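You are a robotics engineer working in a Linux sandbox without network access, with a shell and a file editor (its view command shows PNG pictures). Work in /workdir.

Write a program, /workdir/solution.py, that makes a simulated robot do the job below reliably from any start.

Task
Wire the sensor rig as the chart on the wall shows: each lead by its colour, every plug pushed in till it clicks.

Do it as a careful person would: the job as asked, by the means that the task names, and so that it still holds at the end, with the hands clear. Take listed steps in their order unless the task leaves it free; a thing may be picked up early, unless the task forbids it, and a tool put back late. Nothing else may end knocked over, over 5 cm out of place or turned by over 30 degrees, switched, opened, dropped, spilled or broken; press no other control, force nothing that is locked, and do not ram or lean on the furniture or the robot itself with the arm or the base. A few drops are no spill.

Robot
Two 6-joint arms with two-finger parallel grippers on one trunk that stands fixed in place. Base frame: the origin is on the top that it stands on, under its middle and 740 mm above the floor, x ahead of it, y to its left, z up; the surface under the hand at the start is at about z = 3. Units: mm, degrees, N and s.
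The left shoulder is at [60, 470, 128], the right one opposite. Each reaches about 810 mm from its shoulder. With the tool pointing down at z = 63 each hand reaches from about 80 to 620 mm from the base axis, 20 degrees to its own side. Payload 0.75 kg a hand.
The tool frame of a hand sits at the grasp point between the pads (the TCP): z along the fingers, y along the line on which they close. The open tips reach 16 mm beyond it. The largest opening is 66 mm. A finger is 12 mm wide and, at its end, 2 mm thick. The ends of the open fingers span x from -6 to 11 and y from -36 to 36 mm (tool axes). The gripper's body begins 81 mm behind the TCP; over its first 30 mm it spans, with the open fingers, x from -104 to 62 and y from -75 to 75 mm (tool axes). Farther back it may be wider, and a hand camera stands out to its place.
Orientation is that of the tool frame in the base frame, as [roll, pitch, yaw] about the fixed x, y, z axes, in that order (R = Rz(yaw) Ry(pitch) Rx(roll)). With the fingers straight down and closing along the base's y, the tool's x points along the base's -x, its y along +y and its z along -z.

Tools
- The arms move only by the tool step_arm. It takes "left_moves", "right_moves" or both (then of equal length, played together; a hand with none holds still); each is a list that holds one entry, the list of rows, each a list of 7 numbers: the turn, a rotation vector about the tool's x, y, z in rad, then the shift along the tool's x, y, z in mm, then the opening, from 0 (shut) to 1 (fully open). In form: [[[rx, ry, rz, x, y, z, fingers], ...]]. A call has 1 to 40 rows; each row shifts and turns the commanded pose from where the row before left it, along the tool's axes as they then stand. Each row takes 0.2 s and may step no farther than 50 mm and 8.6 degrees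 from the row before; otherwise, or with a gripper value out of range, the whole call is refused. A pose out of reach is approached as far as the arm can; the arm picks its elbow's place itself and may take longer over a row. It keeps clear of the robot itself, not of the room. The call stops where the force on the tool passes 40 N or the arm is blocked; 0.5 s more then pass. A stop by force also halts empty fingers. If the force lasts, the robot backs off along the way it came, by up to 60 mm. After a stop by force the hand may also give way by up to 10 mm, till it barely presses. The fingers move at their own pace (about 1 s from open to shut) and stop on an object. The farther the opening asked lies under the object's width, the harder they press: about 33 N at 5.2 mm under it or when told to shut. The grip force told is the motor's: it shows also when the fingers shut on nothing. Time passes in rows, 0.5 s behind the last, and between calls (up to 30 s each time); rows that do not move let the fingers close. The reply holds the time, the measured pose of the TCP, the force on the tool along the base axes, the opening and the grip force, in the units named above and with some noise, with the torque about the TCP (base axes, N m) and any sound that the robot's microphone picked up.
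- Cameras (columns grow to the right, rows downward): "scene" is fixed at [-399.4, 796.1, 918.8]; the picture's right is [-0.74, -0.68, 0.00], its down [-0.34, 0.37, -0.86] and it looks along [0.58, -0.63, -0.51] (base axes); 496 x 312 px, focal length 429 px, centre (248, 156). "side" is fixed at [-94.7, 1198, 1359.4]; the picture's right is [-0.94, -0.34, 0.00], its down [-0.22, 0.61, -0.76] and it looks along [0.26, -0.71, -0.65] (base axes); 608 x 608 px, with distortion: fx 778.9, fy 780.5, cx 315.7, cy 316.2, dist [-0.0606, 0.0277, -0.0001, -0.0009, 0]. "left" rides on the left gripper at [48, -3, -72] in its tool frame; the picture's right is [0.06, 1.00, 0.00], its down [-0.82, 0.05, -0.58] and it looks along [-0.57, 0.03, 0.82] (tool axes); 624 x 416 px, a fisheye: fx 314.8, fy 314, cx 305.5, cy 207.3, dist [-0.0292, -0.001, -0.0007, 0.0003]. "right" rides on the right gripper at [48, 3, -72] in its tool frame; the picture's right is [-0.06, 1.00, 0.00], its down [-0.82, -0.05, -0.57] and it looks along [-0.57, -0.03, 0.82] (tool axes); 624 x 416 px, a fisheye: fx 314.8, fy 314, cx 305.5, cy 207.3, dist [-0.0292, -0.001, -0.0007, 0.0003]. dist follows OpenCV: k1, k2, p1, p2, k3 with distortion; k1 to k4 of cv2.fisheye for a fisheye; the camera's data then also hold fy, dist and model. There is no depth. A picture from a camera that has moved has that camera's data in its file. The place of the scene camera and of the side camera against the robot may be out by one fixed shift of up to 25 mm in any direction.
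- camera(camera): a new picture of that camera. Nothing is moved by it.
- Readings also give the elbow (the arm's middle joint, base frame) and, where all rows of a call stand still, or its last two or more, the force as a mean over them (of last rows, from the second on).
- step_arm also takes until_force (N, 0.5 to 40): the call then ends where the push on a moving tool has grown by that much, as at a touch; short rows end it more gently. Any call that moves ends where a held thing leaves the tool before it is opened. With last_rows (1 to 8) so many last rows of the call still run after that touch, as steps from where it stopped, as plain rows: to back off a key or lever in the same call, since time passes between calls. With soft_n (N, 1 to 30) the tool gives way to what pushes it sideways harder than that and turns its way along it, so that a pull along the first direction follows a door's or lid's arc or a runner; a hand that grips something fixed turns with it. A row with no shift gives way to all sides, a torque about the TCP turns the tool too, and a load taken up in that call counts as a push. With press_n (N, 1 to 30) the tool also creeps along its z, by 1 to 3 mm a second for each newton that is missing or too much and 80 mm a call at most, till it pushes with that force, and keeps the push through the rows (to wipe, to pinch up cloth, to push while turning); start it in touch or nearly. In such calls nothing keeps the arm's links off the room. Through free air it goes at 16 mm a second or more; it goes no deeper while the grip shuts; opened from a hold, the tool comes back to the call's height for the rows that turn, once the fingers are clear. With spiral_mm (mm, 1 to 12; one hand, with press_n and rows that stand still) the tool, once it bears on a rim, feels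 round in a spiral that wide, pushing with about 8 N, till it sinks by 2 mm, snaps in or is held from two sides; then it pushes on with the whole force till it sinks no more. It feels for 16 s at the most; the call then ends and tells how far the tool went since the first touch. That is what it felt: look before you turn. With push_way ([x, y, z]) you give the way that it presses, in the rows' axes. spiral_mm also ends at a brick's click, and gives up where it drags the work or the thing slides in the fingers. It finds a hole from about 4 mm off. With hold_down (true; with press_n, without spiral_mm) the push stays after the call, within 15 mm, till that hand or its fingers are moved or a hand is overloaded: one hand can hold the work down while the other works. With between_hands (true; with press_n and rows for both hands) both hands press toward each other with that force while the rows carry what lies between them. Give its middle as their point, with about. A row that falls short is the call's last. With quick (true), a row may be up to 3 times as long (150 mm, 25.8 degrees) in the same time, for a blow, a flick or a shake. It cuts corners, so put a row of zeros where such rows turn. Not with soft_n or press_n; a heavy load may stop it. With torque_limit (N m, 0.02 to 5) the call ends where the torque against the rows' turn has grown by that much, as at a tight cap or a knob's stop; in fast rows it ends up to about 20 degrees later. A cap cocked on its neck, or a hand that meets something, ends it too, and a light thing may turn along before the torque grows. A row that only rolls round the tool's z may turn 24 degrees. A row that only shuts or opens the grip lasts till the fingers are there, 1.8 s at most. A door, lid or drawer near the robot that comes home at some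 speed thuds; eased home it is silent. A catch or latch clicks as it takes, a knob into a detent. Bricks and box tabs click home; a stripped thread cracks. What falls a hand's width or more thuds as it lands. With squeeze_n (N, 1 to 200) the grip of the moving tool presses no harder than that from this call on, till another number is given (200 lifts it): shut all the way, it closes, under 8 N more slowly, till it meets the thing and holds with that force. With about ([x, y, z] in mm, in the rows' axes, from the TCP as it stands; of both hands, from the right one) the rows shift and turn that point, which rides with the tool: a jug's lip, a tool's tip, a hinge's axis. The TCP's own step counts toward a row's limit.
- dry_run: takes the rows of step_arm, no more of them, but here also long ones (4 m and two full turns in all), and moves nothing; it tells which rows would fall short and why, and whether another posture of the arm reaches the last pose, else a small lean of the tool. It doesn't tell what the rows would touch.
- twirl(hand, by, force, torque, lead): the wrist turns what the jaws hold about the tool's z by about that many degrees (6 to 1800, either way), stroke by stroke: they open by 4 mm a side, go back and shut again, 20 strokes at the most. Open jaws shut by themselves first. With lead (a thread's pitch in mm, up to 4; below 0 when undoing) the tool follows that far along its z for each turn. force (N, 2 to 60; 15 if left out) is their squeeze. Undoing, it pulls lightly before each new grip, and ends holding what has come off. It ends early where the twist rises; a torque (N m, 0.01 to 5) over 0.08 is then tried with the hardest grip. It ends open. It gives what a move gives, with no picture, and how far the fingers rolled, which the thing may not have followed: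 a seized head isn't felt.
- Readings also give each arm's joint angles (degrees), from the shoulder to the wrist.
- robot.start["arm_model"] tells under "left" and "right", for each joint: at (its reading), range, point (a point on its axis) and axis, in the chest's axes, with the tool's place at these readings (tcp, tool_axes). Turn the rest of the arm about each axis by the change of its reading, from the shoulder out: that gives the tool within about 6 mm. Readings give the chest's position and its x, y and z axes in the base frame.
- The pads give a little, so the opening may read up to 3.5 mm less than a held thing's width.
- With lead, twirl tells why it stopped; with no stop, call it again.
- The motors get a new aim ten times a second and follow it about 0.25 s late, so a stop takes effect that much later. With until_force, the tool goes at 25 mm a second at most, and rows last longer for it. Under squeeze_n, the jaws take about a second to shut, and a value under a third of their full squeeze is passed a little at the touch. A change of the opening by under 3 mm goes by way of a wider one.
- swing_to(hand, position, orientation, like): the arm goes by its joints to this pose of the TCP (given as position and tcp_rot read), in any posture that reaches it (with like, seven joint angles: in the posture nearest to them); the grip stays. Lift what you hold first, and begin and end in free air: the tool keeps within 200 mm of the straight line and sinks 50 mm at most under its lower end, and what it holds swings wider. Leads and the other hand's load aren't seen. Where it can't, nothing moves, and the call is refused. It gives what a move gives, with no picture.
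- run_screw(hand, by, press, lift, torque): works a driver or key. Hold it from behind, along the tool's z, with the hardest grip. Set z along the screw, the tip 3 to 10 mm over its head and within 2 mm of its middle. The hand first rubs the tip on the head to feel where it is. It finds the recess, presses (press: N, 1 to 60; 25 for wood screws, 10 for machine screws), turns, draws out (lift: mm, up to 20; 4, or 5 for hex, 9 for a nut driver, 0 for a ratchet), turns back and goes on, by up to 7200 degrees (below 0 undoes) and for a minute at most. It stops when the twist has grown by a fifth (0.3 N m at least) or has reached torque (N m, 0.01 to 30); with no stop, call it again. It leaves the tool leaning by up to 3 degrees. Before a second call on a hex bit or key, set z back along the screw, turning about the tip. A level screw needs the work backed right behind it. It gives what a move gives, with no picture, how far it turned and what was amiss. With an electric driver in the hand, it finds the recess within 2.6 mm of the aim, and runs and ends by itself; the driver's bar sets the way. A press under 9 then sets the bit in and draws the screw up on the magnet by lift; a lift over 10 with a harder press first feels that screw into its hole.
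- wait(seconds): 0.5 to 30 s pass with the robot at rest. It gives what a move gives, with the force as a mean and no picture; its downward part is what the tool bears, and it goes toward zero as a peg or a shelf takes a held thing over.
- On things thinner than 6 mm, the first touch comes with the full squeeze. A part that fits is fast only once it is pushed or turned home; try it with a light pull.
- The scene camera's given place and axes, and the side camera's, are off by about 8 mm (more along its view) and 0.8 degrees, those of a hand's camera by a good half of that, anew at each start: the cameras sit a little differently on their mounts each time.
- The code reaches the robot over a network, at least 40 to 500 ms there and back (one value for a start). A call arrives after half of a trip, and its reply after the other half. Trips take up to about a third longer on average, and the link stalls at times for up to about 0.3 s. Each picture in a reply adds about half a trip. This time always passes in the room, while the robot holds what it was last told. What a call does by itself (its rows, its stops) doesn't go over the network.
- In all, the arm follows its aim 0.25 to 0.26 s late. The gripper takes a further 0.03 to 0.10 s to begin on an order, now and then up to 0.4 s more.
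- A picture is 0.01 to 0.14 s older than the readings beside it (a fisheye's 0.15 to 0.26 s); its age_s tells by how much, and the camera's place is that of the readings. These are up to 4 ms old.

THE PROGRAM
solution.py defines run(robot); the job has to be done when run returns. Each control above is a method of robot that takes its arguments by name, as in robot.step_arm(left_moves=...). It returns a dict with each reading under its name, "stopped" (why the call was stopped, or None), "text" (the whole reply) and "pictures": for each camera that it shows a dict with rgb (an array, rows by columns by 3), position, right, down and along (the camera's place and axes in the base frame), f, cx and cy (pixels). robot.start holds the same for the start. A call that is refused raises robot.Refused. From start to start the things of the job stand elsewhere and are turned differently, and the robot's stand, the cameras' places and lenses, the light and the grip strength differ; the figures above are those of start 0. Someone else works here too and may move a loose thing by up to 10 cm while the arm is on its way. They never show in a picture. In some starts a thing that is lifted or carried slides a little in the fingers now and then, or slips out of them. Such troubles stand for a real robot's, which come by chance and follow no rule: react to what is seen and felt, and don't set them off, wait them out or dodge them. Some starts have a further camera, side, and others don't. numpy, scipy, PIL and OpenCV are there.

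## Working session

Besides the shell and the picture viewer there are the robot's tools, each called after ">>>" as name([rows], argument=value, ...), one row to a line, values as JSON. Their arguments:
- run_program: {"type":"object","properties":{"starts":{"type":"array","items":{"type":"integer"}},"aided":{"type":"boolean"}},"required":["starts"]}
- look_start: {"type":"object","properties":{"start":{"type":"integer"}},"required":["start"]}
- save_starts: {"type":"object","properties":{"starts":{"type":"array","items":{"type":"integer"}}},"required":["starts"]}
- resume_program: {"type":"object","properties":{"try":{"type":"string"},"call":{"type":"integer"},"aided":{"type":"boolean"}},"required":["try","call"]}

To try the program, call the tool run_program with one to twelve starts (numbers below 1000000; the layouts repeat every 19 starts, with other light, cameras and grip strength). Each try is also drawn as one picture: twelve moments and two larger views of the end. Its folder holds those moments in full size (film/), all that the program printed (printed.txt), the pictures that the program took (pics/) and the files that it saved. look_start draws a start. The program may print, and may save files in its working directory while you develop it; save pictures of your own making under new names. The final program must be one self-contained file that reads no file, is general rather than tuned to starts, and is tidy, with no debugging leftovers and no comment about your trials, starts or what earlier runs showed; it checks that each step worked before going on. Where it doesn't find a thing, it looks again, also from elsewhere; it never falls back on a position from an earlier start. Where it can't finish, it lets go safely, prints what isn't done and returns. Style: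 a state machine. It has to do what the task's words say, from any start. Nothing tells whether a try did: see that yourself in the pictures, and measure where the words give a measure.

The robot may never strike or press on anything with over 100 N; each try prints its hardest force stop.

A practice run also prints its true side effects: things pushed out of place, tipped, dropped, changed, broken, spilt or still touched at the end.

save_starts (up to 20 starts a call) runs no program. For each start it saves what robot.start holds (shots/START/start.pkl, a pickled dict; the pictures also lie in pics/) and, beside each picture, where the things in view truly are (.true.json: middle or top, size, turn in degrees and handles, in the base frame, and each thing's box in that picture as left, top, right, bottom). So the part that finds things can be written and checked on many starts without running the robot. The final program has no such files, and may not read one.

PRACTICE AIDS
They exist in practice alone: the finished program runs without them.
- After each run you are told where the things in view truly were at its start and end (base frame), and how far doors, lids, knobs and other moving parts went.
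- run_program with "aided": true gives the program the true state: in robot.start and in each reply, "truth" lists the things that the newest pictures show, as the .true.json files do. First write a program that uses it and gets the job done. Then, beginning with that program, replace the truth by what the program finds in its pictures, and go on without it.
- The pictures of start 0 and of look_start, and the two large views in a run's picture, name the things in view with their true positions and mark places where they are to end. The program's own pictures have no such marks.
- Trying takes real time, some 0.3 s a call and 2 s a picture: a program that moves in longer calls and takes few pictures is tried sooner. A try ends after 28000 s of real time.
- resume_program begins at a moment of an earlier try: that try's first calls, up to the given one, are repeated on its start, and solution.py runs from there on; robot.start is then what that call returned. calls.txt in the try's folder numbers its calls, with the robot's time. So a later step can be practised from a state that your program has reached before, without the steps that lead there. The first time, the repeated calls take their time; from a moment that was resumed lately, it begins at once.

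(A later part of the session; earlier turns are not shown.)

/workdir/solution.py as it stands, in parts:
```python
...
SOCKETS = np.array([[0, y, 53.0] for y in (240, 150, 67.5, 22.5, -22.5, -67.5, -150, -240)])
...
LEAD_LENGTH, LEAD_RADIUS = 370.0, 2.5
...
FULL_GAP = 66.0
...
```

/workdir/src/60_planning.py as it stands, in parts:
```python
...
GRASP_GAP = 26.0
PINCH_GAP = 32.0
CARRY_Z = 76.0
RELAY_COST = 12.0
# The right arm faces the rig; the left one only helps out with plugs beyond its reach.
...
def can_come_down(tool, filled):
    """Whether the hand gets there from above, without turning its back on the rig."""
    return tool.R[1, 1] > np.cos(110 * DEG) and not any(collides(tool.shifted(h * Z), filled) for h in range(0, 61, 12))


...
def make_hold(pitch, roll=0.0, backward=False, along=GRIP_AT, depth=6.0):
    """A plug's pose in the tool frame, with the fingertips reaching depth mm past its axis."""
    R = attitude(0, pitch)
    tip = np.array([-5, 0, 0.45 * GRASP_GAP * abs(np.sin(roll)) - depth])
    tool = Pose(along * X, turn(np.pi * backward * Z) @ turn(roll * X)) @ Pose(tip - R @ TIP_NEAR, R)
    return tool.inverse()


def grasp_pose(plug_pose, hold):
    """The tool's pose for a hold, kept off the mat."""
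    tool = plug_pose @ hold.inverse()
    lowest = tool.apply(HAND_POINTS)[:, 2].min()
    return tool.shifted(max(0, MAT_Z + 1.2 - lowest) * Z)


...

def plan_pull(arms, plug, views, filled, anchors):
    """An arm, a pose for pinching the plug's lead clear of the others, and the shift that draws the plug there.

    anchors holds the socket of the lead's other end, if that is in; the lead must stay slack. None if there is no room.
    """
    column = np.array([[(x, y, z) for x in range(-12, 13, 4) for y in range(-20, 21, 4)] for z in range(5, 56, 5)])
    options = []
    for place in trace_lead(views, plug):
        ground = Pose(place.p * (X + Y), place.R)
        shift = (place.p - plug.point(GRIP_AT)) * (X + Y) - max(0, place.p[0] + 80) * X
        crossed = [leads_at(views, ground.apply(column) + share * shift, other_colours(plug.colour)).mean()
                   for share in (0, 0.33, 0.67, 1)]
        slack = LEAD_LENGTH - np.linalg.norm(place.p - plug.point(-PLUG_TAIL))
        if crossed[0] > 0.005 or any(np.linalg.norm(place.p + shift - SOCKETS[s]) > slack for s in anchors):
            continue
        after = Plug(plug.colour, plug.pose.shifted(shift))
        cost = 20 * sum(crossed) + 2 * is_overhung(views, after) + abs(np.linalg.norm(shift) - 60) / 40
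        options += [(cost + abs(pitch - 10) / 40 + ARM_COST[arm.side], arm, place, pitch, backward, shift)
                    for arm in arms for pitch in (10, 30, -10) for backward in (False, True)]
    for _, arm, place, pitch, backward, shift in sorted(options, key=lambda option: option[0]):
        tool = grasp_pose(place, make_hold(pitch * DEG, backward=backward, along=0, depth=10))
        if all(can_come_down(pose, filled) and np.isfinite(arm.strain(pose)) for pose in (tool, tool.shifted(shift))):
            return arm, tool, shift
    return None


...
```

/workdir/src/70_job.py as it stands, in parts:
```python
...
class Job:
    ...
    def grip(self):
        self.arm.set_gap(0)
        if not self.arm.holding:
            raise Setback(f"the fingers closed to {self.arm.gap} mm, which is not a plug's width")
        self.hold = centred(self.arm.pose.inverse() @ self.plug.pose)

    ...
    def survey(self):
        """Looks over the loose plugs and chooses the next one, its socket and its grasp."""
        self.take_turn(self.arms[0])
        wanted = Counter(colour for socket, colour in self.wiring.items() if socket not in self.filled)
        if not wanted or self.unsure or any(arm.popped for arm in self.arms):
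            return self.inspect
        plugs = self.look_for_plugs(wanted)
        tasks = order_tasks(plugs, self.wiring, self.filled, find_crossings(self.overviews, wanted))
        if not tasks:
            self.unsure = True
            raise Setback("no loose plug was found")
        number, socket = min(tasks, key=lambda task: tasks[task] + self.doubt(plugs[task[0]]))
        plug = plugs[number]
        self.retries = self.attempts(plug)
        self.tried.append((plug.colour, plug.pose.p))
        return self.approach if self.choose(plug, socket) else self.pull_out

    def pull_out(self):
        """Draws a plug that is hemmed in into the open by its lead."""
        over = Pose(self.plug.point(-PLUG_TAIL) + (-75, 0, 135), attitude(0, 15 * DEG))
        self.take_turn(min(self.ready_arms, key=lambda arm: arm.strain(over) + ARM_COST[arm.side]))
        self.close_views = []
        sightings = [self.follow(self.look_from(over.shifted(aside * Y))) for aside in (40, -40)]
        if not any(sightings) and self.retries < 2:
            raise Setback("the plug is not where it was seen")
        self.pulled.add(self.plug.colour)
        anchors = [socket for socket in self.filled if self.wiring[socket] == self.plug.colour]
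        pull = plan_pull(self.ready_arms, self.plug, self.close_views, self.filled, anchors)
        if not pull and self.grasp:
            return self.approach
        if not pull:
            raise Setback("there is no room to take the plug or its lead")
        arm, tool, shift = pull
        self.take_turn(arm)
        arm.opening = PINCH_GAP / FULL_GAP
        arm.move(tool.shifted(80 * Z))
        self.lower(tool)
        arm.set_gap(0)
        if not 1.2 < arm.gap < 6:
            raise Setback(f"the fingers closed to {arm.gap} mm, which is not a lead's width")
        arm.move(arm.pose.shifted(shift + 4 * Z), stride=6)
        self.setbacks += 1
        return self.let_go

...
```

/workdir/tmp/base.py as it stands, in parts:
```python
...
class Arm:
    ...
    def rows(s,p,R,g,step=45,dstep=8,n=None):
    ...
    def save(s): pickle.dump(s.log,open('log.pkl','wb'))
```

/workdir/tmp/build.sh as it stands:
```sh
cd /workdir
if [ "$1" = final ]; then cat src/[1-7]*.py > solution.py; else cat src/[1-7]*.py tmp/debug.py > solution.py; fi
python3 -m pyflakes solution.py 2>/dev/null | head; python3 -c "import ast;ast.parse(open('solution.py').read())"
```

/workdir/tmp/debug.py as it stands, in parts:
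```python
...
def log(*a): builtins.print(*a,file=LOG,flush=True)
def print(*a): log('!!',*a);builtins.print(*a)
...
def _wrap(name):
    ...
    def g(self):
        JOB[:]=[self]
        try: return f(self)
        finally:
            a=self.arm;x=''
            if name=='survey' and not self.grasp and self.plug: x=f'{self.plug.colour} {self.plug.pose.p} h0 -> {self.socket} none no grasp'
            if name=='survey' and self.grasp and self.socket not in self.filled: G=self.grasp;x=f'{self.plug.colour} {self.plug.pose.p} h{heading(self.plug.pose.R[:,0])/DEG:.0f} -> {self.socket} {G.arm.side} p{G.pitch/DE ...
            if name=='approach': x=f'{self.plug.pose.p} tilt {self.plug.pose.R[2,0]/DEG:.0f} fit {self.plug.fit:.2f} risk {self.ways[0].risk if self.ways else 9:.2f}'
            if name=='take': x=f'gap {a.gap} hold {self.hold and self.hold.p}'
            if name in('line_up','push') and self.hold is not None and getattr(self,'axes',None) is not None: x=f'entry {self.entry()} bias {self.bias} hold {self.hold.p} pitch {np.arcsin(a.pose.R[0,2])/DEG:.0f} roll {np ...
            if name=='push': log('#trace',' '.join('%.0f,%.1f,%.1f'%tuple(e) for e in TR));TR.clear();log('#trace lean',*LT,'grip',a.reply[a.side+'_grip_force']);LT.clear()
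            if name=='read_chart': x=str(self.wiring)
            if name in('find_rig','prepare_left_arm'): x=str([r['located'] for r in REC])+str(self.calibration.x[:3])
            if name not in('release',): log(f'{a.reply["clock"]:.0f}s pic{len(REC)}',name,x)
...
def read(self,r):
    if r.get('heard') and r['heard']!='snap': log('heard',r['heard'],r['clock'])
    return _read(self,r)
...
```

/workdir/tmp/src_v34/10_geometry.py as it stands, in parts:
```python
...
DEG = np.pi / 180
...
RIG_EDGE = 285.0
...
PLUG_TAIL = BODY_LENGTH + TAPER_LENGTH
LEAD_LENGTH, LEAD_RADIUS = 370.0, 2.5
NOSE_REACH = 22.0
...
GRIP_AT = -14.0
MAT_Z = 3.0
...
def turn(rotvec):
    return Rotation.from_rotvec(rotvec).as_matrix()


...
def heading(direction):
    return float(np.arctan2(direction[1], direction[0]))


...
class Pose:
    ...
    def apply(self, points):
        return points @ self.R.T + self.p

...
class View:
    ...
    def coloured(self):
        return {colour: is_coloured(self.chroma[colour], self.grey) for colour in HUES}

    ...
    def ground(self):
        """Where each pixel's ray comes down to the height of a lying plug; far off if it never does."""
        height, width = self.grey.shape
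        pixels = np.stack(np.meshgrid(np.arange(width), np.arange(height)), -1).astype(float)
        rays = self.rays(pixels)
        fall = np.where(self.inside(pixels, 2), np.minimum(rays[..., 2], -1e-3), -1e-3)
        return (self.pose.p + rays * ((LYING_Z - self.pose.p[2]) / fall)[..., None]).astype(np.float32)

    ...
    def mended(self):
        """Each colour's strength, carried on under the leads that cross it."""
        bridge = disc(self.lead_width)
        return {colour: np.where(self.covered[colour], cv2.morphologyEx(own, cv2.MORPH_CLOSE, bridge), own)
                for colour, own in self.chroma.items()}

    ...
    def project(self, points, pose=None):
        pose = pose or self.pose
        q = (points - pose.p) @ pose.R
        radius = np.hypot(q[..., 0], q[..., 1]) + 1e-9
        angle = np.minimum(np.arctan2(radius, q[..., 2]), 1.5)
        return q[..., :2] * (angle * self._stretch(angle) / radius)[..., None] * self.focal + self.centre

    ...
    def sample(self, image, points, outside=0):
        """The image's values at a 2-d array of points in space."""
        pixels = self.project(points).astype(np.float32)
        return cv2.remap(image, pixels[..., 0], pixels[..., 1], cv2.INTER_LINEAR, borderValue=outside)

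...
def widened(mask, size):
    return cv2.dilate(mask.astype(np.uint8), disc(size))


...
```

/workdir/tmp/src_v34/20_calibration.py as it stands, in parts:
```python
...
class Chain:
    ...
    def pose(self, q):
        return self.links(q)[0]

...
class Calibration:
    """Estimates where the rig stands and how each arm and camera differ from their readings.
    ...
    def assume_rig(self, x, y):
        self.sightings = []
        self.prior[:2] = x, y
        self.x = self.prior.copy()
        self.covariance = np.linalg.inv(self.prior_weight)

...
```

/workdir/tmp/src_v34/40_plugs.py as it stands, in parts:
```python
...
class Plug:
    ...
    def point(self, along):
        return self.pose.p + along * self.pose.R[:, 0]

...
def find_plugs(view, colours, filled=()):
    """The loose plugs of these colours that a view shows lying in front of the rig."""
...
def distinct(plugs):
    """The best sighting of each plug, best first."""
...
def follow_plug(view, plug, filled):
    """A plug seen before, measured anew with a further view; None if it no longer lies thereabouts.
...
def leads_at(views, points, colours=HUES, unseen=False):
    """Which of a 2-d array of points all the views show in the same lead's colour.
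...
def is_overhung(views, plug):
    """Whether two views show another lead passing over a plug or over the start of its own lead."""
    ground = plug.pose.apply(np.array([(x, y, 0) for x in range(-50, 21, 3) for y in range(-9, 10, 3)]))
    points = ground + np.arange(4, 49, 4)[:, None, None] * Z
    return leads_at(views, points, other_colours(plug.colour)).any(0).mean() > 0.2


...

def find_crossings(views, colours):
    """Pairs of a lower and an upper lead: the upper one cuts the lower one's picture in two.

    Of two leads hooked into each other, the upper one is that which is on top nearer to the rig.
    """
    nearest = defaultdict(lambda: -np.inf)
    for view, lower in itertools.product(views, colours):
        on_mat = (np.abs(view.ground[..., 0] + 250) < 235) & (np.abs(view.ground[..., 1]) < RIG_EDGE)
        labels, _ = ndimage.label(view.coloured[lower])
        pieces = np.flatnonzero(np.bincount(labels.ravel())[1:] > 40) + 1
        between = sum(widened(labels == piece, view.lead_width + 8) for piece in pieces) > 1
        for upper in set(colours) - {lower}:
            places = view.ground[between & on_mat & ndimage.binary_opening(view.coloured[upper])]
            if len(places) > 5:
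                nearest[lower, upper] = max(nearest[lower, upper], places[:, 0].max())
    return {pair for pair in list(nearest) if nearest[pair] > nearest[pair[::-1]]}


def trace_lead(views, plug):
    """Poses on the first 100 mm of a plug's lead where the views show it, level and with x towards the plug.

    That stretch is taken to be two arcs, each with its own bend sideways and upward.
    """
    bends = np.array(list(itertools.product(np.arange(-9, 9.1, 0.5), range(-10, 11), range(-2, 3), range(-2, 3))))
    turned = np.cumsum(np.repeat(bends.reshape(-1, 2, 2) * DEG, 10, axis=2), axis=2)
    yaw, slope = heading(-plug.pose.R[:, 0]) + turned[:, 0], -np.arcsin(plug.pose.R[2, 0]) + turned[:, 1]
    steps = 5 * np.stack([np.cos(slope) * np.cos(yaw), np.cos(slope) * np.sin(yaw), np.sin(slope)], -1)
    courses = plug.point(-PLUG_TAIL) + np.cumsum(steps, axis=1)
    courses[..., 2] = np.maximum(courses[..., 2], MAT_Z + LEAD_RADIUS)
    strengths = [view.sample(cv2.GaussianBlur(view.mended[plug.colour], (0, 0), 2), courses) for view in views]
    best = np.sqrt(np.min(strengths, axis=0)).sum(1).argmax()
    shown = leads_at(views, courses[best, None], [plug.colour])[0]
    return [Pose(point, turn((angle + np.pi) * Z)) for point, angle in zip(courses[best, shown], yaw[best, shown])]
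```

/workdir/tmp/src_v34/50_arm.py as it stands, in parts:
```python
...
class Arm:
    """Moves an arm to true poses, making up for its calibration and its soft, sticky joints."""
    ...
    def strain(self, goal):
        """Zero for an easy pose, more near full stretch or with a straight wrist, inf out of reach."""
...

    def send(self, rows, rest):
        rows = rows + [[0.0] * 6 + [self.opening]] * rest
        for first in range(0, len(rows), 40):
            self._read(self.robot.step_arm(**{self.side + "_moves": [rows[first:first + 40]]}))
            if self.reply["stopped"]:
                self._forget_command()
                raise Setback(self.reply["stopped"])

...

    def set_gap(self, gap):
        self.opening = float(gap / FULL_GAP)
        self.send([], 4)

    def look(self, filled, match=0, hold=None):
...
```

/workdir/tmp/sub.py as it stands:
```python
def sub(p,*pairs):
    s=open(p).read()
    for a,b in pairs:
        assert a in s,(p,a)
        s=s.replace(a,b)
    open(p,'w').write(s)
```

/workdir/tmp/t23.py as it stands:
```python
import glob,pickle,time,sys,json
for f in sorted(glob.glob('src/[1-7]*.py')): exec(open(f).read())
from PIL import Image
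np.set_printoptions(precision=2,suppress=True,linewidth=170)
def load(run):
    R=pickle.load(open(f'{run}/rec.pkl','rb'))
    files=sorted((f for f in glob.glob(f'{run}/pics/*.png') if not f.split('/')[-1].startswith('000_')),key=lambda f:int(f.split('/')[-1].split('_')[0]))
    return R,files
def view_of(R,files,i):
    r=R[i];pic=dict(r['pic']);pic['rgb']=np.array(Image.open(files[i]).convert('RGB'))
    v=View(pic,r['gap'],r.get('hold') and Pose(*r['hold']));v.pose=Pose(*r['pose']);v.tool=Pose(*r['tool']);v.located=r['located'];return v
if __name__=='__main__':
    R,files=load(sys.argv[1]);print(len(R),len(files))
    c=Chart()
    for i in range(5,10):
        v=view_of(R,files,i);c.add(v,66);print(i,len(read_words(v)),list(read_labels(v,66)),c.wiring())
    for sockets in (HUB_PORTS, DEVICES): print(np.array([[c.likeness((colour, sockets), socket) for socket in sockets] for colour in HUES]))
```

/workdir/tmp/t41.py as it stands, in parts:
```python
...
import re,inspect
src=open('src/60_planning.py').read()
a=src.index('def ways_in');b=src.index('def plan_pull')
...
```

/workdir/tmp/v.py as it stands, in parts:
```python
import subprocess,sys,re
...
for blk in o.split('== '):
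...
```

View /workdir/tmp/a.png

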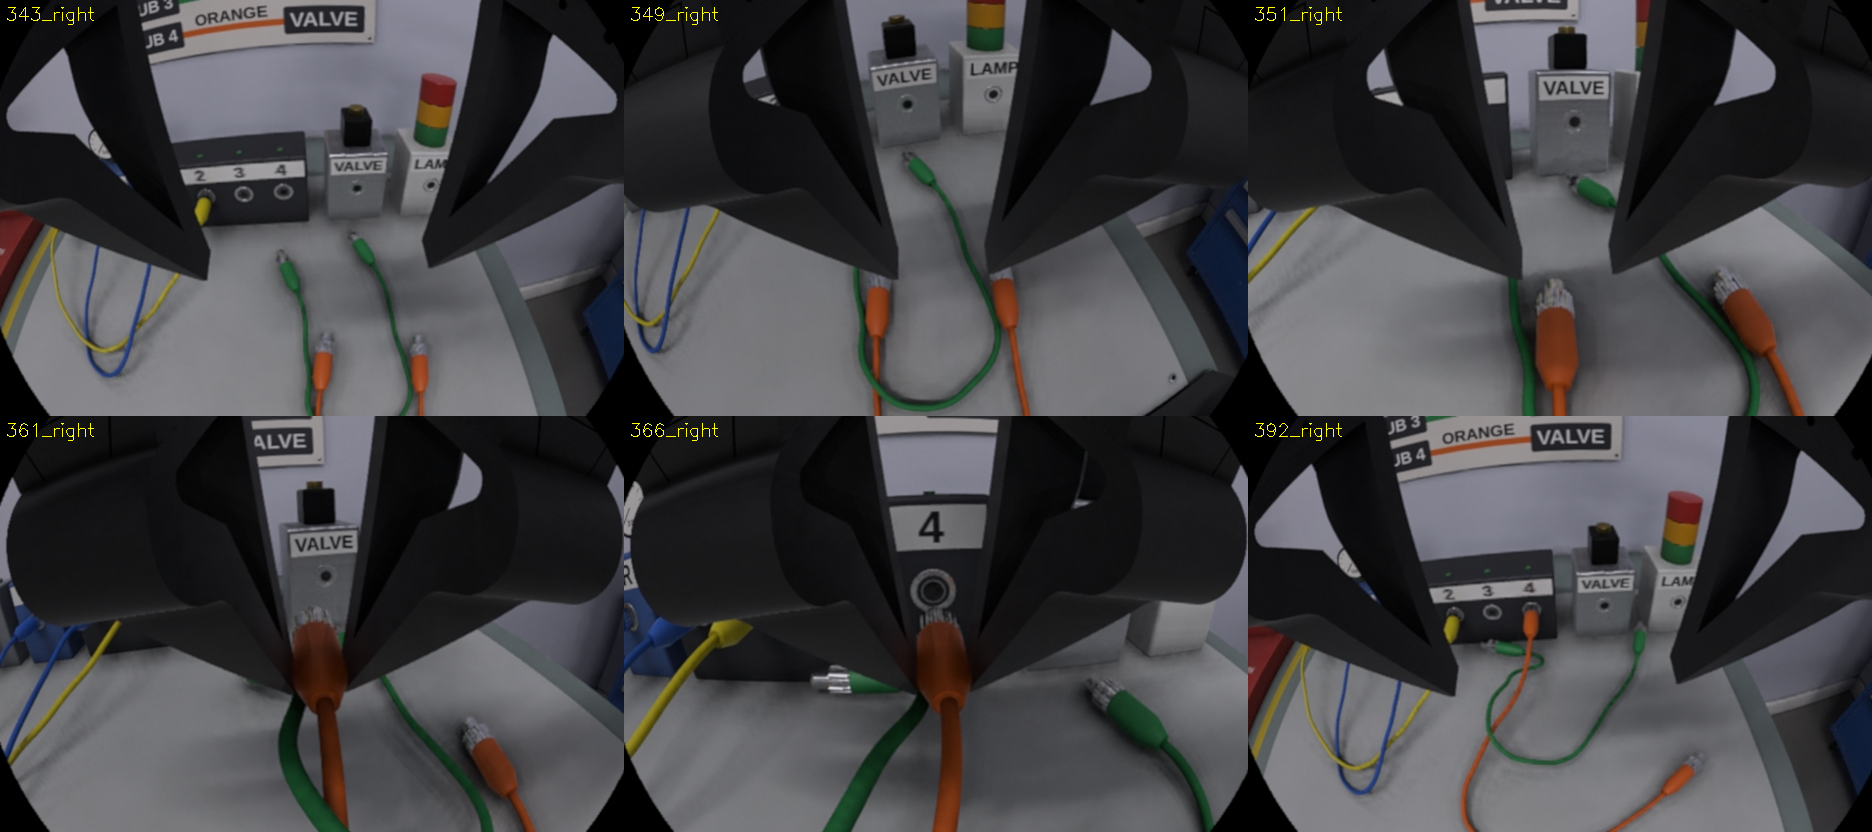

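```bash
cd /workdir && python3 - <<'E'
exec(open('tmp/t23.py').read().split("if __name__")[0])
R,files=load('runs/038_start57022')
for i in range(71,75):
  view=view_of(R,files,i)
  for lower,upper in (('green','orange'),('orange','green')):
        on_mat = (np.abs(view.ground[..., 0] + 250) < 235) & (np.abs(view.ground[..., 1]) < RIG_EDGE)
        labels, _ = ndimage.label(view.coloured[lower])
        pieces = np.flatnonzero(np.bincount(labels.ravel())[1:] > 40) + 1
        between = sum(widened(labels == piece, view.lead_width + 8) for piece in pieces) > 1
        m=between & on_mat & ndimage.binary_opening(view.coloured[upper])
        l,n=ndimage.label(m)
        print(i+1,lower,'<',upper,[(view.ground[l==k].mean(0)[:2].round().tolist(),int((l==k).sum())) for k in range(1,n+1)])
  print('   ',[(p.point(GRIP_AT).round()[:2].tolist()) for p in find_plugs(view,['orange'],R[i]['filled'])])
E
```

```text
72 green < orange []
72 orange < green [([-232.0, -89.0], 57)]
    [[-186.0, -99.0], [-200.0, -181.0]]
73 green < orange []
73 orange < green []
    [[-186.0, -97.0], [-200.0, -180.0]]
74 green < orange []
74 orange < green [([-236.0, -89.0], 62)]
    [[-200.0, -180.0], [-186.0, -97.0], [-95.0, 369.0]]
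75 green < orange [([-208.0, -176.0], 97)]
75 orange < green [([-231.0, -90.0], 59)]
    [[-200.0, -182.0], [-189.0, -98.0]]
```

```bash
cd /workdir && python3 - <<'E'
exec(open('tmp/sub.py').read())
sub('src/40_plugs.py',
('def find_crossings(views, colours):','def find_crossings(views, colours, plugs):'),
('''    Of two leads hooked into each other, the upper one is that which is on top nearer to the rig.
''','''    Of two leads hooked into each other, the upper one is that which is on top nearer to the rig.
    A cut by a plug counts least, for a plug may merely hide a lead that runs beside it.
'''),
('''                nearest[lower, upper] = max(nearest[lower, upper], places[:, 0].max())
''','''                at_plug = sum(np.linalg.norm(places - plug.point(-17), axis=1) < 23
                              for plug in plugs if plug.colour == upper)
                nearest[lower, upper] = max(nearest[lower, upper], np.max(places[:, 0] - 1000 * at_plug))
'''))
sub('src/70_job.py',('find_crossings(self.overviews, wanted))','find_crossings(self.overviews, wanted, plugs))'))
E
cat > tmp/t47.py <<'E'
exec(open('tmp/t23.py').read().split("if __name__")[0])
import re
n=d=0
for run in sys.argv[1:]:
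    R,files=load(run)
    for l in open(run+'/log.txt'):
        m=re.match(r'\d+s pic(\d+) survey \w',l)
        if not m: continue
        k=int(m[1]);f=R[k-1]['filled']
        if len(f)>4 or np.linalg.norm(R[k-4]['tool'][0]-(-215,95,215))>40: continue
        views=[view_of(R,files,i) for i in range(k-4,k)]
        wiring=eval(re.search(r'read_chart (\{.*\})',open(run+'/log.txt').read())[1]);want={wiring[s] for s in wiring if s not in f}
        a=find_crossings(views,want,[]);n+=1
        if not a: continue
        plugs=[p for p in distinct(sum((find_plugs(v,{u for _,u in a}|{u for u,_ in a},f) for v in views),[])) if p.sure]
        b=find_crossings(views,want,plugs)
        if a!=b: d+=1;print(run,k,sorted(a-b),'->',sorted(b-a),flush=True)
print(n,d)
E
time python3 tmp/t47.py runs/038_start57022 runs/031_* runs/033_* runs/035_*
```

```text
runs/038_start57022 14 [('green', 'orange')] -> [('orange', 'green')]
runs/038_start57022 29 [('green', 'orange')] -> [('orange', 'green')]
runs/038_start57022 37 [('green', 'orange')] -> [('orange', 'green')]
runs/038_start57022 45 [('green', 'orange')] -> [('orange', 'green')]
runs/038_start57022 59 [('green', 'orange')] -> [('orange', 'green')]
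runs/038_start57022 67 [('green', 'orange')] -> [('orange', 'green')]
runs/038_start57022 75 [('green', 'orange')] -> [('orange', 'green')]
runs/035_start57020 38 [('yellow', 'green')] -> [('green', 'yellow')]
72 8
real	1m46.200s
user	1m44.555s
sys	0m0.579s
```

```bash
cd /workdir && cat > tmp/t48.py <<'E'
exec(open('tmp/t23.py').read().split("if __name__")[0])
s=pickle.load(open('shots/3/start.pkl','rb'))
class R: start=s
cal=Calibration(s);cal.assume_rig(478,-200)
arm=Arm(R,'right',cal)
def ok(pose,filled,rolls,skews):
    for skew in skews:
      for roll in rolls:
        for pitch in (32,42,22,10,0,-15):
          for b in (False,True):
            p=pose@Pose(GRIP_AT*X,turn(skew*DEG*Z))@Pose(-GRIP_AT*X,np.eye(3))
            t=grasp_pose(p,make_hold(pitch*DEG,roll*DEG,b))
            if can_come_down(t,filled) and np.isfinite(arm.strain(t)): return True
    return False
for y,empty in ((-22,4),(-46,4),(-67,4),(-110,4),(-150,6),(-195,6),(110,1)):
  filled=set(range(8))-{empty};print('grip y',y,'empty',empty)
  for x in (-12,-25,-40,-55,-70):
    o=''
    for h in range(-90,91,15):
        Rz=turn(h*DEG*Z);pose=Pose(np.array([x,y,10.5])-GRIP_AT*Rz[:,0],Rz)
        if pose.apply(NOSE_REACH*X)[0]>-3: o+=' ';continue
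        o+='#' if ok(pose,filled,(0,7,-7,14,-14),(0,)) else 's' if ok(pose,filled,(0,14,-14),(30,-30)) else 'S' if ok(pose,filled,(0,14,-14),(50,-50)) else '.'
    print('   ',x,'|'+o+'|',end='')
  print()
E
time python3 tmp/t48.py
```

```text
grip y -22 empty 4
    -12 |.           .|    -25 |Sss       ssS|    -40 |#############|    -55 |#############|    -70 |#############|
grip y -46 empty 4
    -12 |.           .|    -25 |s.#       ..s|    -40 |####ss...Sss#|    -55 |#############|    -70 |#############|
grip y -67 empty 4
    -12 |.           .|    -25 |..S       S..|    -40 |.Sss#####ssS.|    -55 |.Sss#####ssS.|    -70 |#############|
grip y -110 empty 4
    -12 |.           .|    -25 |Sss       ssS|    -40 |#############|    -55 |#############|    -70 |#############|
grip y -150 empty 6
    -12 |.           .|    -25 |ss#       #ss|    -40 |#############|    -55 |#############|    -70 |#############|
grip y -195 empty 6
    -12 |.           .|    -25 |ss#       sss|    -40 |#############|    -55 |#############|    -70 |#############|
grip y 110 empty 1
    -12 |.           .|    -25 |ss#       sss|    -40 |#############|    -55 |#############|    -70 |#############|
real	0m2.843s
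user	0m2.966s
sys	0m0.059s
```

```bash
cd /workdir && cat > tmp/t49.py <<'E'
exec(open('tmp/t23.py').read().split("if __name__")[0])
import re
def trace2(views, plug):
    strengths = [cv2.GaussianBlur(view.mended[plug.colour], (0, 0), 2) for view in views]
    bends = np.array(list(itertools.product((-25, -12, -5, 0, 5, 12, 25), (-3, 0, 3)))) * DEG
    backward = -plug.pose.R[:, 0]
    courses, scores = np.array([[[*plug.point(-PLUG_TAIL), heading(backward), np.arcsin(backward[2])]]]), np.zeros(1)
    for _ in range(32):
        yaw, slope = np.moveaxis(courses[:, -1, None, 3:] + bends, -1, 0)
        steps = 5 * np.stack([np.cos(slope) * np.cos(yaw), np.cos(slope) * np.sin(yaw), np.sin(slope)], -1)
        points = np.maximum(courses[:, -1, None, :3] + steps, (-np.inf, -np.inf, MAT_Z + LEAD_RADIUS))
        seen = np.min([view.sample(strength, points) for view, strength in zip(views, strengths)], axis=0)
        merits = (scores[:, None] + np.sqrt(seen) - bends ** 2 @ (15, 200) - points[..., 2] / 50).ravel()
        ends = np.dstack([points, yaw, slope]).reshape(-1, 5)
        order = np.argsort(-merits)
        _, firsts = np.unique(np.round(ends[order] / (2, 2, 2, 0.15, 0.1)), axis=0, return_index=True)
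        kept = order[np.sort(firsts)[:400]]
        courses, scores = np.hstack([courses[kept // len(bends)], ends[kept, None]]), merits[kept]
    shown = leads_at(views, courses[:1, :, :3], [plug.colour])[0]
    return [Pose(end[:3], turn((end[3] + np.pi) * Z)) for end in courses[0, shown]]
ims=[]
for run in sys.argv[1:]:
    R,files=load(run);last=None;seen=0
    for l in open(run+'/log.txt'):
        m=re.match(r'\d+s pic(\d+) survey (\w+) \[(.*?)\]',l)
        if m: last=m
        m=re.match(r'\d+s pic(\d+) pull_out',l)
        if not m or seen>=1: continue
        k=int(m[1]);views=[view_of(R,files,i) for i in (k-2,k-1)];p=np.array(last[3].split(),float)
        c=[q for v in views for q in find_plugs(v,[last[2]],R[k-1]['filled']) if np.linalg.norm(q.pose.p-p)<20]
        if not c: continue
        plug=max(c,key=lambda q:q.merit)
        for v in views: plug=follow_plug(v,plug,R[k-1]['filled']) or plug
        t=time.time();b=trace2(views,plug);t=time.time()-t;a=trace_lead(views,plug);seen+=1
        print(run,k,len(a),len(b),round(t,1),'z',[round(q.p[2]) for q in a[::3]],[round(q.p[2]) for q in b[::3]])
        im=np.clip(views[0].rgb,0,255).astype(np.uint8).copy()
        for P,col,r in ((b,(255,0,255),3),(a,(255,255,255),1)):
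            for q in P: cv2.circle(im,tuple(views[0].project(q.p).round().astype(int).tolist()),r,col,-1 if r==1 else 1)
        ims.append(im[::-1,::-1][130:,80:540])
while len(ims)%3: ims.append(ims[0]*0)
Image.fromarray(np.vstack([np.hstack(ims[i:i+3]) for i in range(0,len(ims),3)])).save('tmp/a.png')
E
grep -l " pull_out" runs/0[23]*/log.txt | sed 's/.log.txt//' | tail -12 | tr '\n' ' '; python3 tmp/t49.py $(grep -l " pull_out" runs/0[23]*/log.txt | sed 's/.log.txt//' | tail -9)
```

```text
runs/028_start380011 runs/029_start106 runs/029_start108 runs/029_start380011 runs/030_start106 runs/030_start49 runs/031_start380011 runs/032_start1907 runs/034_start57013 runs/034_start57014 runs/034_start57017 runs/038_start57022 runs/029_start380011 78 10 32 0.3 z [19, 14, 13, 12] [18, 20, 20, 20, 20, 20, 20, 20, 20, 20, 20]
runs/030_start106 51 20 33 0.3 z [14, 13, 12, 10, 8, 7, 7] [14, 14, 14, 15, 14, 13, 10, 7, 6, 6, 6]
runs/030_start49 50 20 33 0.3 z [14, 13, 12, 10, 9, 8, 8] [14, 14, 15, 15, 14, 13, 12, 11, 10, 8, 7]
runs/031_start380011 68 20 33 0.3 z [26, 30, 33, 35, 37, 38, 38] [24, 29, 31, 33, 35, 35, 35, 35, 35, 35, 35]
runs/032_start1907 51 16 21 0.3 z [12, 11, 9, 8, 8, 10] [12, 13, 12, 11, 7, 6, 6]
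runs/034_start57013 74 20 33 0.3 z [14, 13, 12, 10, 7, 6, 6] [13, 14, 15, 15, 13, 10, 6, 6, 6, 6, 6]
runs/034_start57014 63 20 21 0.3 z [13, 12, 9, 6, 6, 6, 6] [13, 12, 10, 6, 6, 6, 6]
runs/034_start57017 109 17 31 0.3 z [13, 13, 12, 10, 9, 8] [13, 12, 11, 11, 10, 9, 7, 6, 6, 6, 6]
runs/038_start57022 111 4 8 0.3 z [19, 35] [19, 29, 29]
```

View /workdir/tmp/a.png

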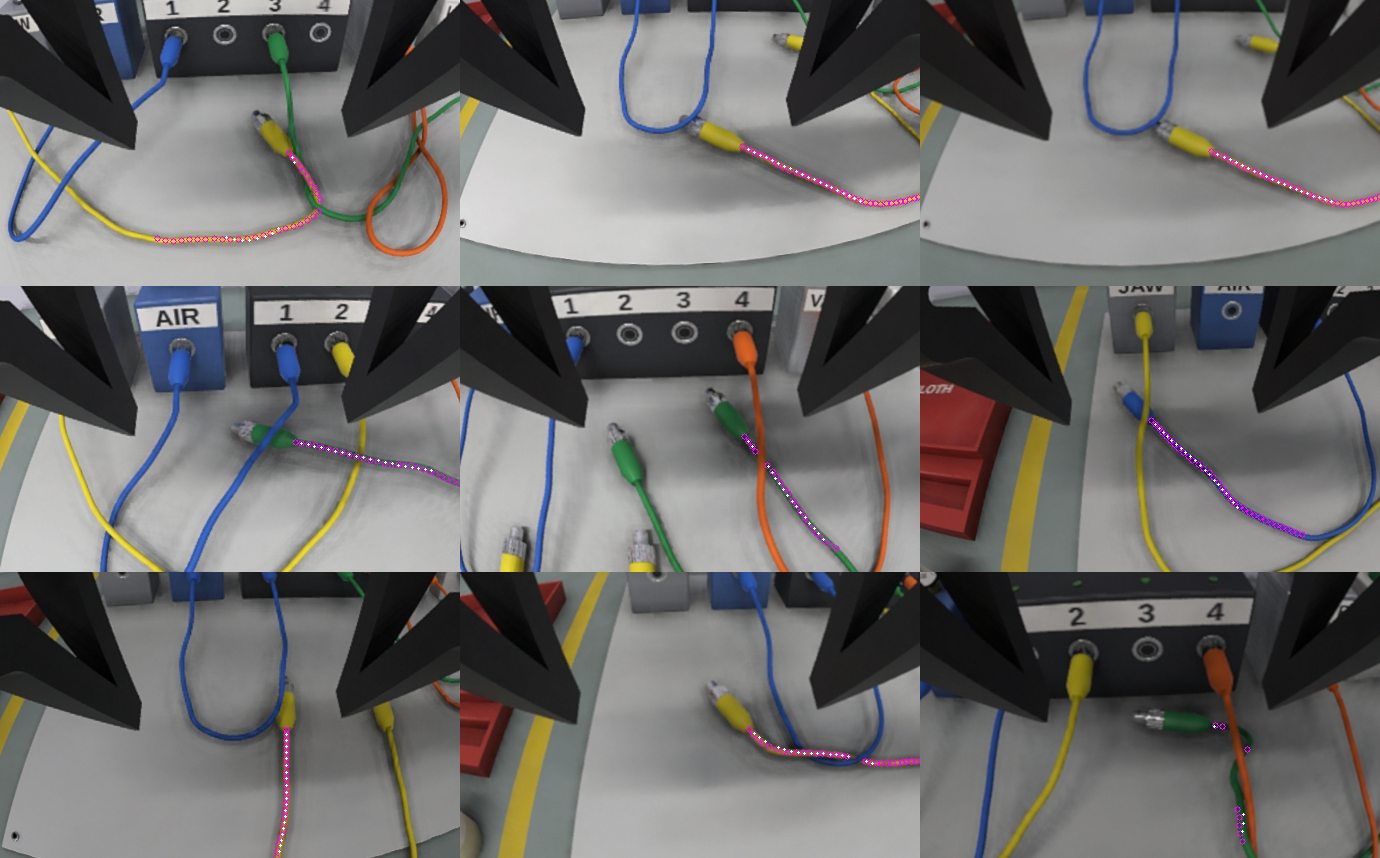

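```bash
cd /workdir && python3 - <<'E'
exec(open('tmp/sub.py').read())
s=open('src/40_plugs.py').read()
i=s.index('def trace_lead')
s=s[:i]+'''def trace_lead(views, plug):
    """Poses on the first 160 mm of a plug's lead where the views show it, level and with x towards the plug.

    Many courses are grown side by side, each a row of x, y, z, yaw and slope for every step, and the best are kept.
    """
    strengths = [cv2.GaussianBlur(view.mended[plug.colour], (0, 0), 2) for view in views]
    bends = np.array(list(itertools.product((-25, -12, -5, 0, 5, 12, 25), (-3, 0, 3)))) * DEG
    backward = -plug.pose.R[:, 0]
    courses, scores = np.array([[[*plug.point(-PLUG_TAIL), heading(backward), np.arcsin(backward[2])]]]), np.zeros(1)
    for _ in range(32):
        yaw, slope = np.moveaxis(courses[:, -1, None, 3:] + bends, -1, 0)
        steps = 5 * np.stack([np.cos(slope) * np.cos(yaw), np.cos(slope) * np.sin(yaw), np.sin(slope)], -1)
        points = np.maximum(courses[:, -1, None, :3] + steps, (-np.inf, -np.inf, MAT_Z + LEAD_RADIUS))
        seen = np.min([view.sample(strength, points) for view, strength in zip(views, strengths)], axis=0)
        merits = (scores[:, None] + np.sqrt(seen) - bends ** 2 @ (15, 200) - points[..., 2] / 50).ravel()
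        ends, order = np.dstack([points, yaw, slope]).reshape(-1, 5), np.argsort(-merits)
        _, unlike = np.unique(np.round(ends[order] / (2, 2, 2, 0.15, 0.1)), axis=0, return_index=True)
        kept = order[np.sort(unlike)[:400]]
        courses, scores = np.hstack([courses[kept // len(bends)], ends[kept, None]]), merits[kept]
    course = courses[0, 2:]
    shown = leads_at(views, course[None, :, :3], [plug.colour])[0]
    return [Pose(end[:3], turn((end[3] + np.pi) * Z)) for end in course[shown]]


'''
open('src/40_plugs.py','w').write(s)
sub('src/60_planning.py',
('''def plan_pull(arms, plug, views, filled, anchors):
    """An arm, a pose for pinching the plug's lead clear of the others, and the shift that draws the plug there.

    anchors holds the socket of the lead's other end, if that is in; the lead must stay slack. None if there is no room.
    """''','''def plan_pull(arms, plug, views, filled, anchors, at_need):
    """An arm, a pose for pinching the plug's lead clear of the others, and the shift that draws the plug there.

    anchors holds the socket of the lead's other end, if that is in; the lead must stay slack.
    At need, another lead may come between the fingers too. None if there is no room.
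    """'''),
('''        shift = (place.p - plug.point(GRIP_AT)) * (X + Y) - max(0, place.p[0] + 80) * X
''','''        reach = (place.p - plug.point(GRIP_AT)) * (X + Y) - max(0, place.p[0] + 80) * X
        shift = reach * min(1, 80 / np.linalg.norm(reach))
'''),
('''        slack = LEAD_LENGTH - np.linalg.norm(place.p - plug.point(-PLUG_TAIL))
        if crossed[0] > 0.005 or any(np.linalg.norm(place.p + shift - SOCKETS[s]) > slack for s in anchors):
            continue
''','''        shared, slack = crossed[0] > 0.005, LEAD_LENGTH - np.linalg.norm(place.p - plug.point(-PLUG_TAIL))
        if shared and not at_need or any(np.linalg.norm(place.p + shift - SOCKETS[s]) > slack for s in anchors):
            continue
'''),
('''        cost = 20 * sum(crossed) + 2 * is_overhung(views, after) + abs(np.linalg.norm(shift) - 60) / 40
''','''        cost = 5 * shared + 20 * sum(crossed) + 2 * is_overhung(views, after) + abs(np.linalg.norm(reach) - 60) / 40
'''),
('PINCH_GAP = 32.0\n','PINCH_GAP = 32.0\nPINCH_FORCE = 4.0\n'))
sub('src/50_arm.py',
('''    def send(self, rows, rest):
''','''    def send(self, rows, rest, **options):
'''),
('''self.robot.step_arm(**{self.side + "_moves": [rows[first:first + 40]]})''','''self.robot.step_arm(**{self.side + "_moves": [rows[first:first + 40]]}, **options)'''),
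('''    def set_gap(self, gap):
        self.opening = float(gap / FULL_GAP)
        self.send([], 4)
''','''    def set_gap(self, gap, squeeze=200):
        self.opening = float(gap / FULL_GAP)
        self.send([], 4, squeeze_n=squeeze)
'''))
sub('src/70_job.py',
('''        """Draws a plug that is hemmed in into the open by its lead."""''','''        """Draws a hemmed-in plug into the open by its lead, pinching so lightly that a lead which is fast slips."""'''),
('''        pull = plan_pull(self.ready_arms, self.plug, self.close_views, self.filled, anchors)
''','''        at_need = not self.grasp or self.retries >= 4
        pull = plan_pull(self.ready_arms, self.plug, self.close_views, self.filled, anchors, at_need)
'''),
('''        arm.set_gap(0)
        if not 1.2 < arm.gap < 6:''','''        arm.set_gap(0, PINCH_FORCE)
        if not 1.2 < arm.gap < 11:'''))
sub('tmp/debug.py',("if name=='take':","if name=='pull_out': x=f'gap {a.gap} F {a.reply[a.side+\"_grip_force\"]}'\n            if name=='take':"))
E
cat > tmp/faults_c.py <<'E'

_fc=find_crossings
def find_crossings(views,colours,plugs): return {pair[::-1] for pair in _fc(views,colours,plugs)}
E
tail -c 200 src/40_plugs.py | cat -A | tail -4; bash tmp/build.sh && cat tmp/faults_c.py >> solution.py; awk 'length>120' src/*.py
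```

```text
    shown = leads_at(views, course[None, :, :3], [plug.colour])[0]$
    return [Pose(end[:3], turn((end[3] + np.pi) * Z)) for end in course[shown]]$
$
$
```

>>> run_program(starts=[57022,57030])

```text
start 57022: the program ran to its end; ended at 592 s after 447 calls; force stops 0; side effects: none; picture: runs/039_start57022/film.png
truly, at the start (base frame, mm): yellow lead middle [260.0, -75.0, 6.0]; yellow plug middle [385.0, -97.0, 11.0], turned -119.0 degrees; yellow plug middle [344.0, -170.0, 11.0], turned -119.0 degrees; blue lead middle [251.0, 29.0, 6.0]; blue plug middle [376.0, 46.0, 11.0], turned -101.0 degrees; blue plug middle [360.0, -36.0, 11.0], turned -101.0 degrees; orange lead middle [175.0, -320.0, 6.0]; orange plug middle [299.0, -299.0, 11.0], turned -99.0 degrees; orange plug middle [286.0, -381.0, 11.0], turned -99.0 degrees; green lead middle [298.0, -327.0, 8.0]; green plug middle [402.0, -269.0, 11.0], turned -71.0 degrees; green plug middle [428.0, -349.0, 11.0], turned -71.0 degrees; black loupe middle [210.0, 410.0, 20.0], turned -90.0 degrees; red caddy middle [400.0, 290.0, 15.0], turned -90.0 degrees; orange oilstone middle [200.0, 338.0, 13.0], turned 0.0 degrees; marking blue tin middle [210.0, 255.0, 16.0], turned -90.0 degrees
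truly, at the end (base frame, mm): yellow lead middle [356.0, -69.0, 30.0]; yellow plug middle [461.0, 40.0, 53.0], turned -89.0 degrees; yellow plug middle [461.0, -177.0, 53.0], turned -90.0 degrees; blue lead middle [345.0, -94.0, 31.0]; blue plug middle [461.0, -50.0, 54.0], turned -89.0 degrees; blue plug middle [461.0, -132.0, 53.0], turned -90.0 degrees; orange lead middle [380.0, -256.0, 34.0]; orange plug middle [461.0, -267.0, 53.0], turned -91.0 degrees; orange plug middle [461.0, -350.0, 54.0], turned -91.0 degrees; green lead middle [383.0, -292.0, 37.0]; green plug middle [461.0, -222.0, 54.0], turned -91.0 degrees; green plug middle [461.0, -439.0, 53.0], turned -92.0 degrees; black loupe middle [210.0, 410.0, 20.0], turned -90.0 degrees; orange oilstone middle [200.0, 338.0, 13.0], turned 0.0 degrees; red caddy middle [400.0, 290.0, 15.0], turned -90.0 degrees; marking blue tin middle [210.0, 255.0, 16.0], turned -90.0 degrees
The rig is wired as the chart shows.

start 57030: the program ran to its end; ended at 721 s after 530 calls; force stops 0; side effects: none; picture: runs/039_start57030/film.png
truly, at the start (base frame, mm): yellow lead middle [171.0, -214.0, 6.0]; yellow plug middle [260.0, -116.0, 11.0], turned -63.0 degrees; yellow plug middle [281.0, -184.0, 11.0], turned -45.0 degrees; blue lead middle [275.0, -62.0, 6.0]; blue plug middle [382.0, -1.0, 11.0], turned -75.0 degrees; blue plug middle [404.0, -82.0, 11.0], turned -75.0 degrees; orange lead middle [284.0, -365.0, 8.0]; orange plug middle [409.0, -368.0, 11.0], turned -108.0 degrees; orange plug middle [383.0, -448.0, 11.0], turned -112.0 degrees; green lead middle [257.0, -280.0, 9.0]; green plug middle [377.0, -225.0, 11.0], turned -83.0 degrees; green plug middle [374.0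, -307.0, 11.0], turned -81.0 degrees; black loupe middle [210.0, 410.0, 20.0], turned -90.0 degrees; red caddy middle [400.0, 290.0, 15.0], turned -90.0 degrees; orange oilstone middle [200.0, 338.0, 13.0], turned 0.0 degrees; marking blue tin middle [210.0, 255.0, 16.0], turned -90.0 degrees
truly, at the end (base frame, mm): yellow lead middle [354.0, -71.0, 33.0]; yellow plug middle [461.0, 40.0, 53.0], turned -89.0 degrees; yellow plug middle [461.0, -177.0, 52.0], turned -90.0 degrees; blue lead middle [346.0, -79.0, 28.0]; blue plug middle [460.0, -50.0, 52.0], turned -90.0 degrees; blue plug middle [461.0, -133.0, 53.0], turned -90.0 degrees; orange lead middle [357.0, -302.0, 37.0]; orange plug middle [461.0, -267.0, 54.0], turned 90.0 degrees; orange plug middle [460.0, -351.0, 53.0], turned 91.0 degrees; green lead middle [366.0, -310.0, 35.0]; green plug middle [461.0, -223.0, 53.0], turned -90.0 degrees; green plug middle [461.0, -439.0, 52.0], turned -92.0 degrees; black loupe middle [210.0, 410.0, 20.0], turned -90.0 degrees; orange oilstone middle [200.0, 338.0, 13.0], turned 0.0 degrees; red caddy middle [400.0, 290.0, 15.0], turned -90.0 degrees; marking blue tin middle [210.0, 255.0, 16.0], turned -90.0 degrees
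take: the fingers closed to 5.8 mm, which is not a plug's width
The rig is wired as the chart shows.
```

```bash
cd /workdir && python3 tmp/v.py 039 57022 57030 | cut -c1-230 | grep -v "^pic[0-9]* [a-z](.*) h[-0-9]*>[0-7] r f0.[0-9]* g1[0-9.]* IN\( <# [a-z<> ]*\)\?$"; grep pull_out runs/039*/log.txt; grep -h -o "grip [0-9.]*" runs/039*/log.txt | tr '\n' ' '
```

```text
runs/039_start57022
 find_rig pic5 read_chart pic6 prepare_left_arm <# g<o y<b>
pic22 y(-87,101) h-29>0 r c1.0 f0.92 g14.1 IN <# g<o y<b>
pic30 b(-58,303) h38>1 r c0.4 f0.64 risk0.22 <# pull right [-97. 272.  23.] [-23. -18.   0.]> pull_out let_go <# b<y g<o>
pic46 o(-172,-100) h-9>5 r f0.90 risk0.11 g13.4 IN <# o<g>
pic54 g(-73,-75) h-7>4 r f0.93 risk0.19 <# back 0 aside -27 gap 26 err [-0.3  1.9 -1.1]> g13.0 IN <# o<g>
pic62 g(-39,-165) h-37>7 r c0.5 f0.93 g13.1 IN
pic82 survey 1:2.2 inspect <The rig is wired as the chart shows.>
runs/039_start57030
 find_rig pic5 read_chart pic7 prepare_left_arm <# o<g y<g>
pic15 g(-98,-107) h9>7 r c0.2 f0.94 g13.7 L[-2.5, 1.6, -0.3] IN <# g<o g<y>
pic31 y(-172,-34) h60>3 r f0.87 risk0.22 <# back 36 aside 0 gap 26 err [-0.8 -0.6 -0.3]> g13.1 IN <# b<y g<o g<y>
pic52 y(-215,88) h57>0 r c1.9 f0.86 risk0.18 <# back 24 aside 0 gap 26 err [ 0.8 -0.3 -0.6]> g13.3 IN <# b<g o<g>
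pic60 g(-109,104) h66>4 r f0.88 risk0.21 <# pull right [-148.   30.   30.] [-30. -61.   0.]> pull_out let_go <# b<g o<g>
pic68 g(-116,79) h71>4 r f0.82 risk0.26 <# back 48 aside 0 gap 26 err [-1.1 -1.  -1.2]> g5.8 <take: closed 5.8 mm> <# b<g o<g>
pic82 g(-111,96) h77>4 r f0.87 risk0.46 <# pull right [-142.   29.   34.] [-24. -52.   0.]> pull_out let_go <# o<g>
pic90 o(-34,-161) h0>5 n no grasp <# pull right [-167. -148.   62.] [-80.   5.   0.]> pull_out let_go <# o<g>
pic96 g(-121,77) h73>4 r f0.84 risk0.18 g13.3 IN
pic101 o(-112,-116) h33>5 r p27 r0 b0 c0.8 f0.88 risk0.24 g13.1 IN
pic105 survey inspect <The rig is wired as the chart shows.>
runs/039_start57022/log.txt:202s pic34 pull_out gap 3.3 F 15.2
runs/039_start57030/log.txt:415s pic64 pull_out gap 3.8 F 5.9
runs/039_start57030/log.txt:560s pic86 pull_out gap 3.9 F 3.6
runs/039_start57030/log.txt:597s pic92 pull_out gap 3.5 F 5.7
grip 32.5 grip 33.0 grip 32.9 grip 32.9 grip 32.7 grip 33.0 grip 33.5 grip 33.8 grip 33.5 grip 33.1 grip 33.4 grip 32.6 grip 33.0 grip 32.8 grip 33.6 grip 33.0 
```

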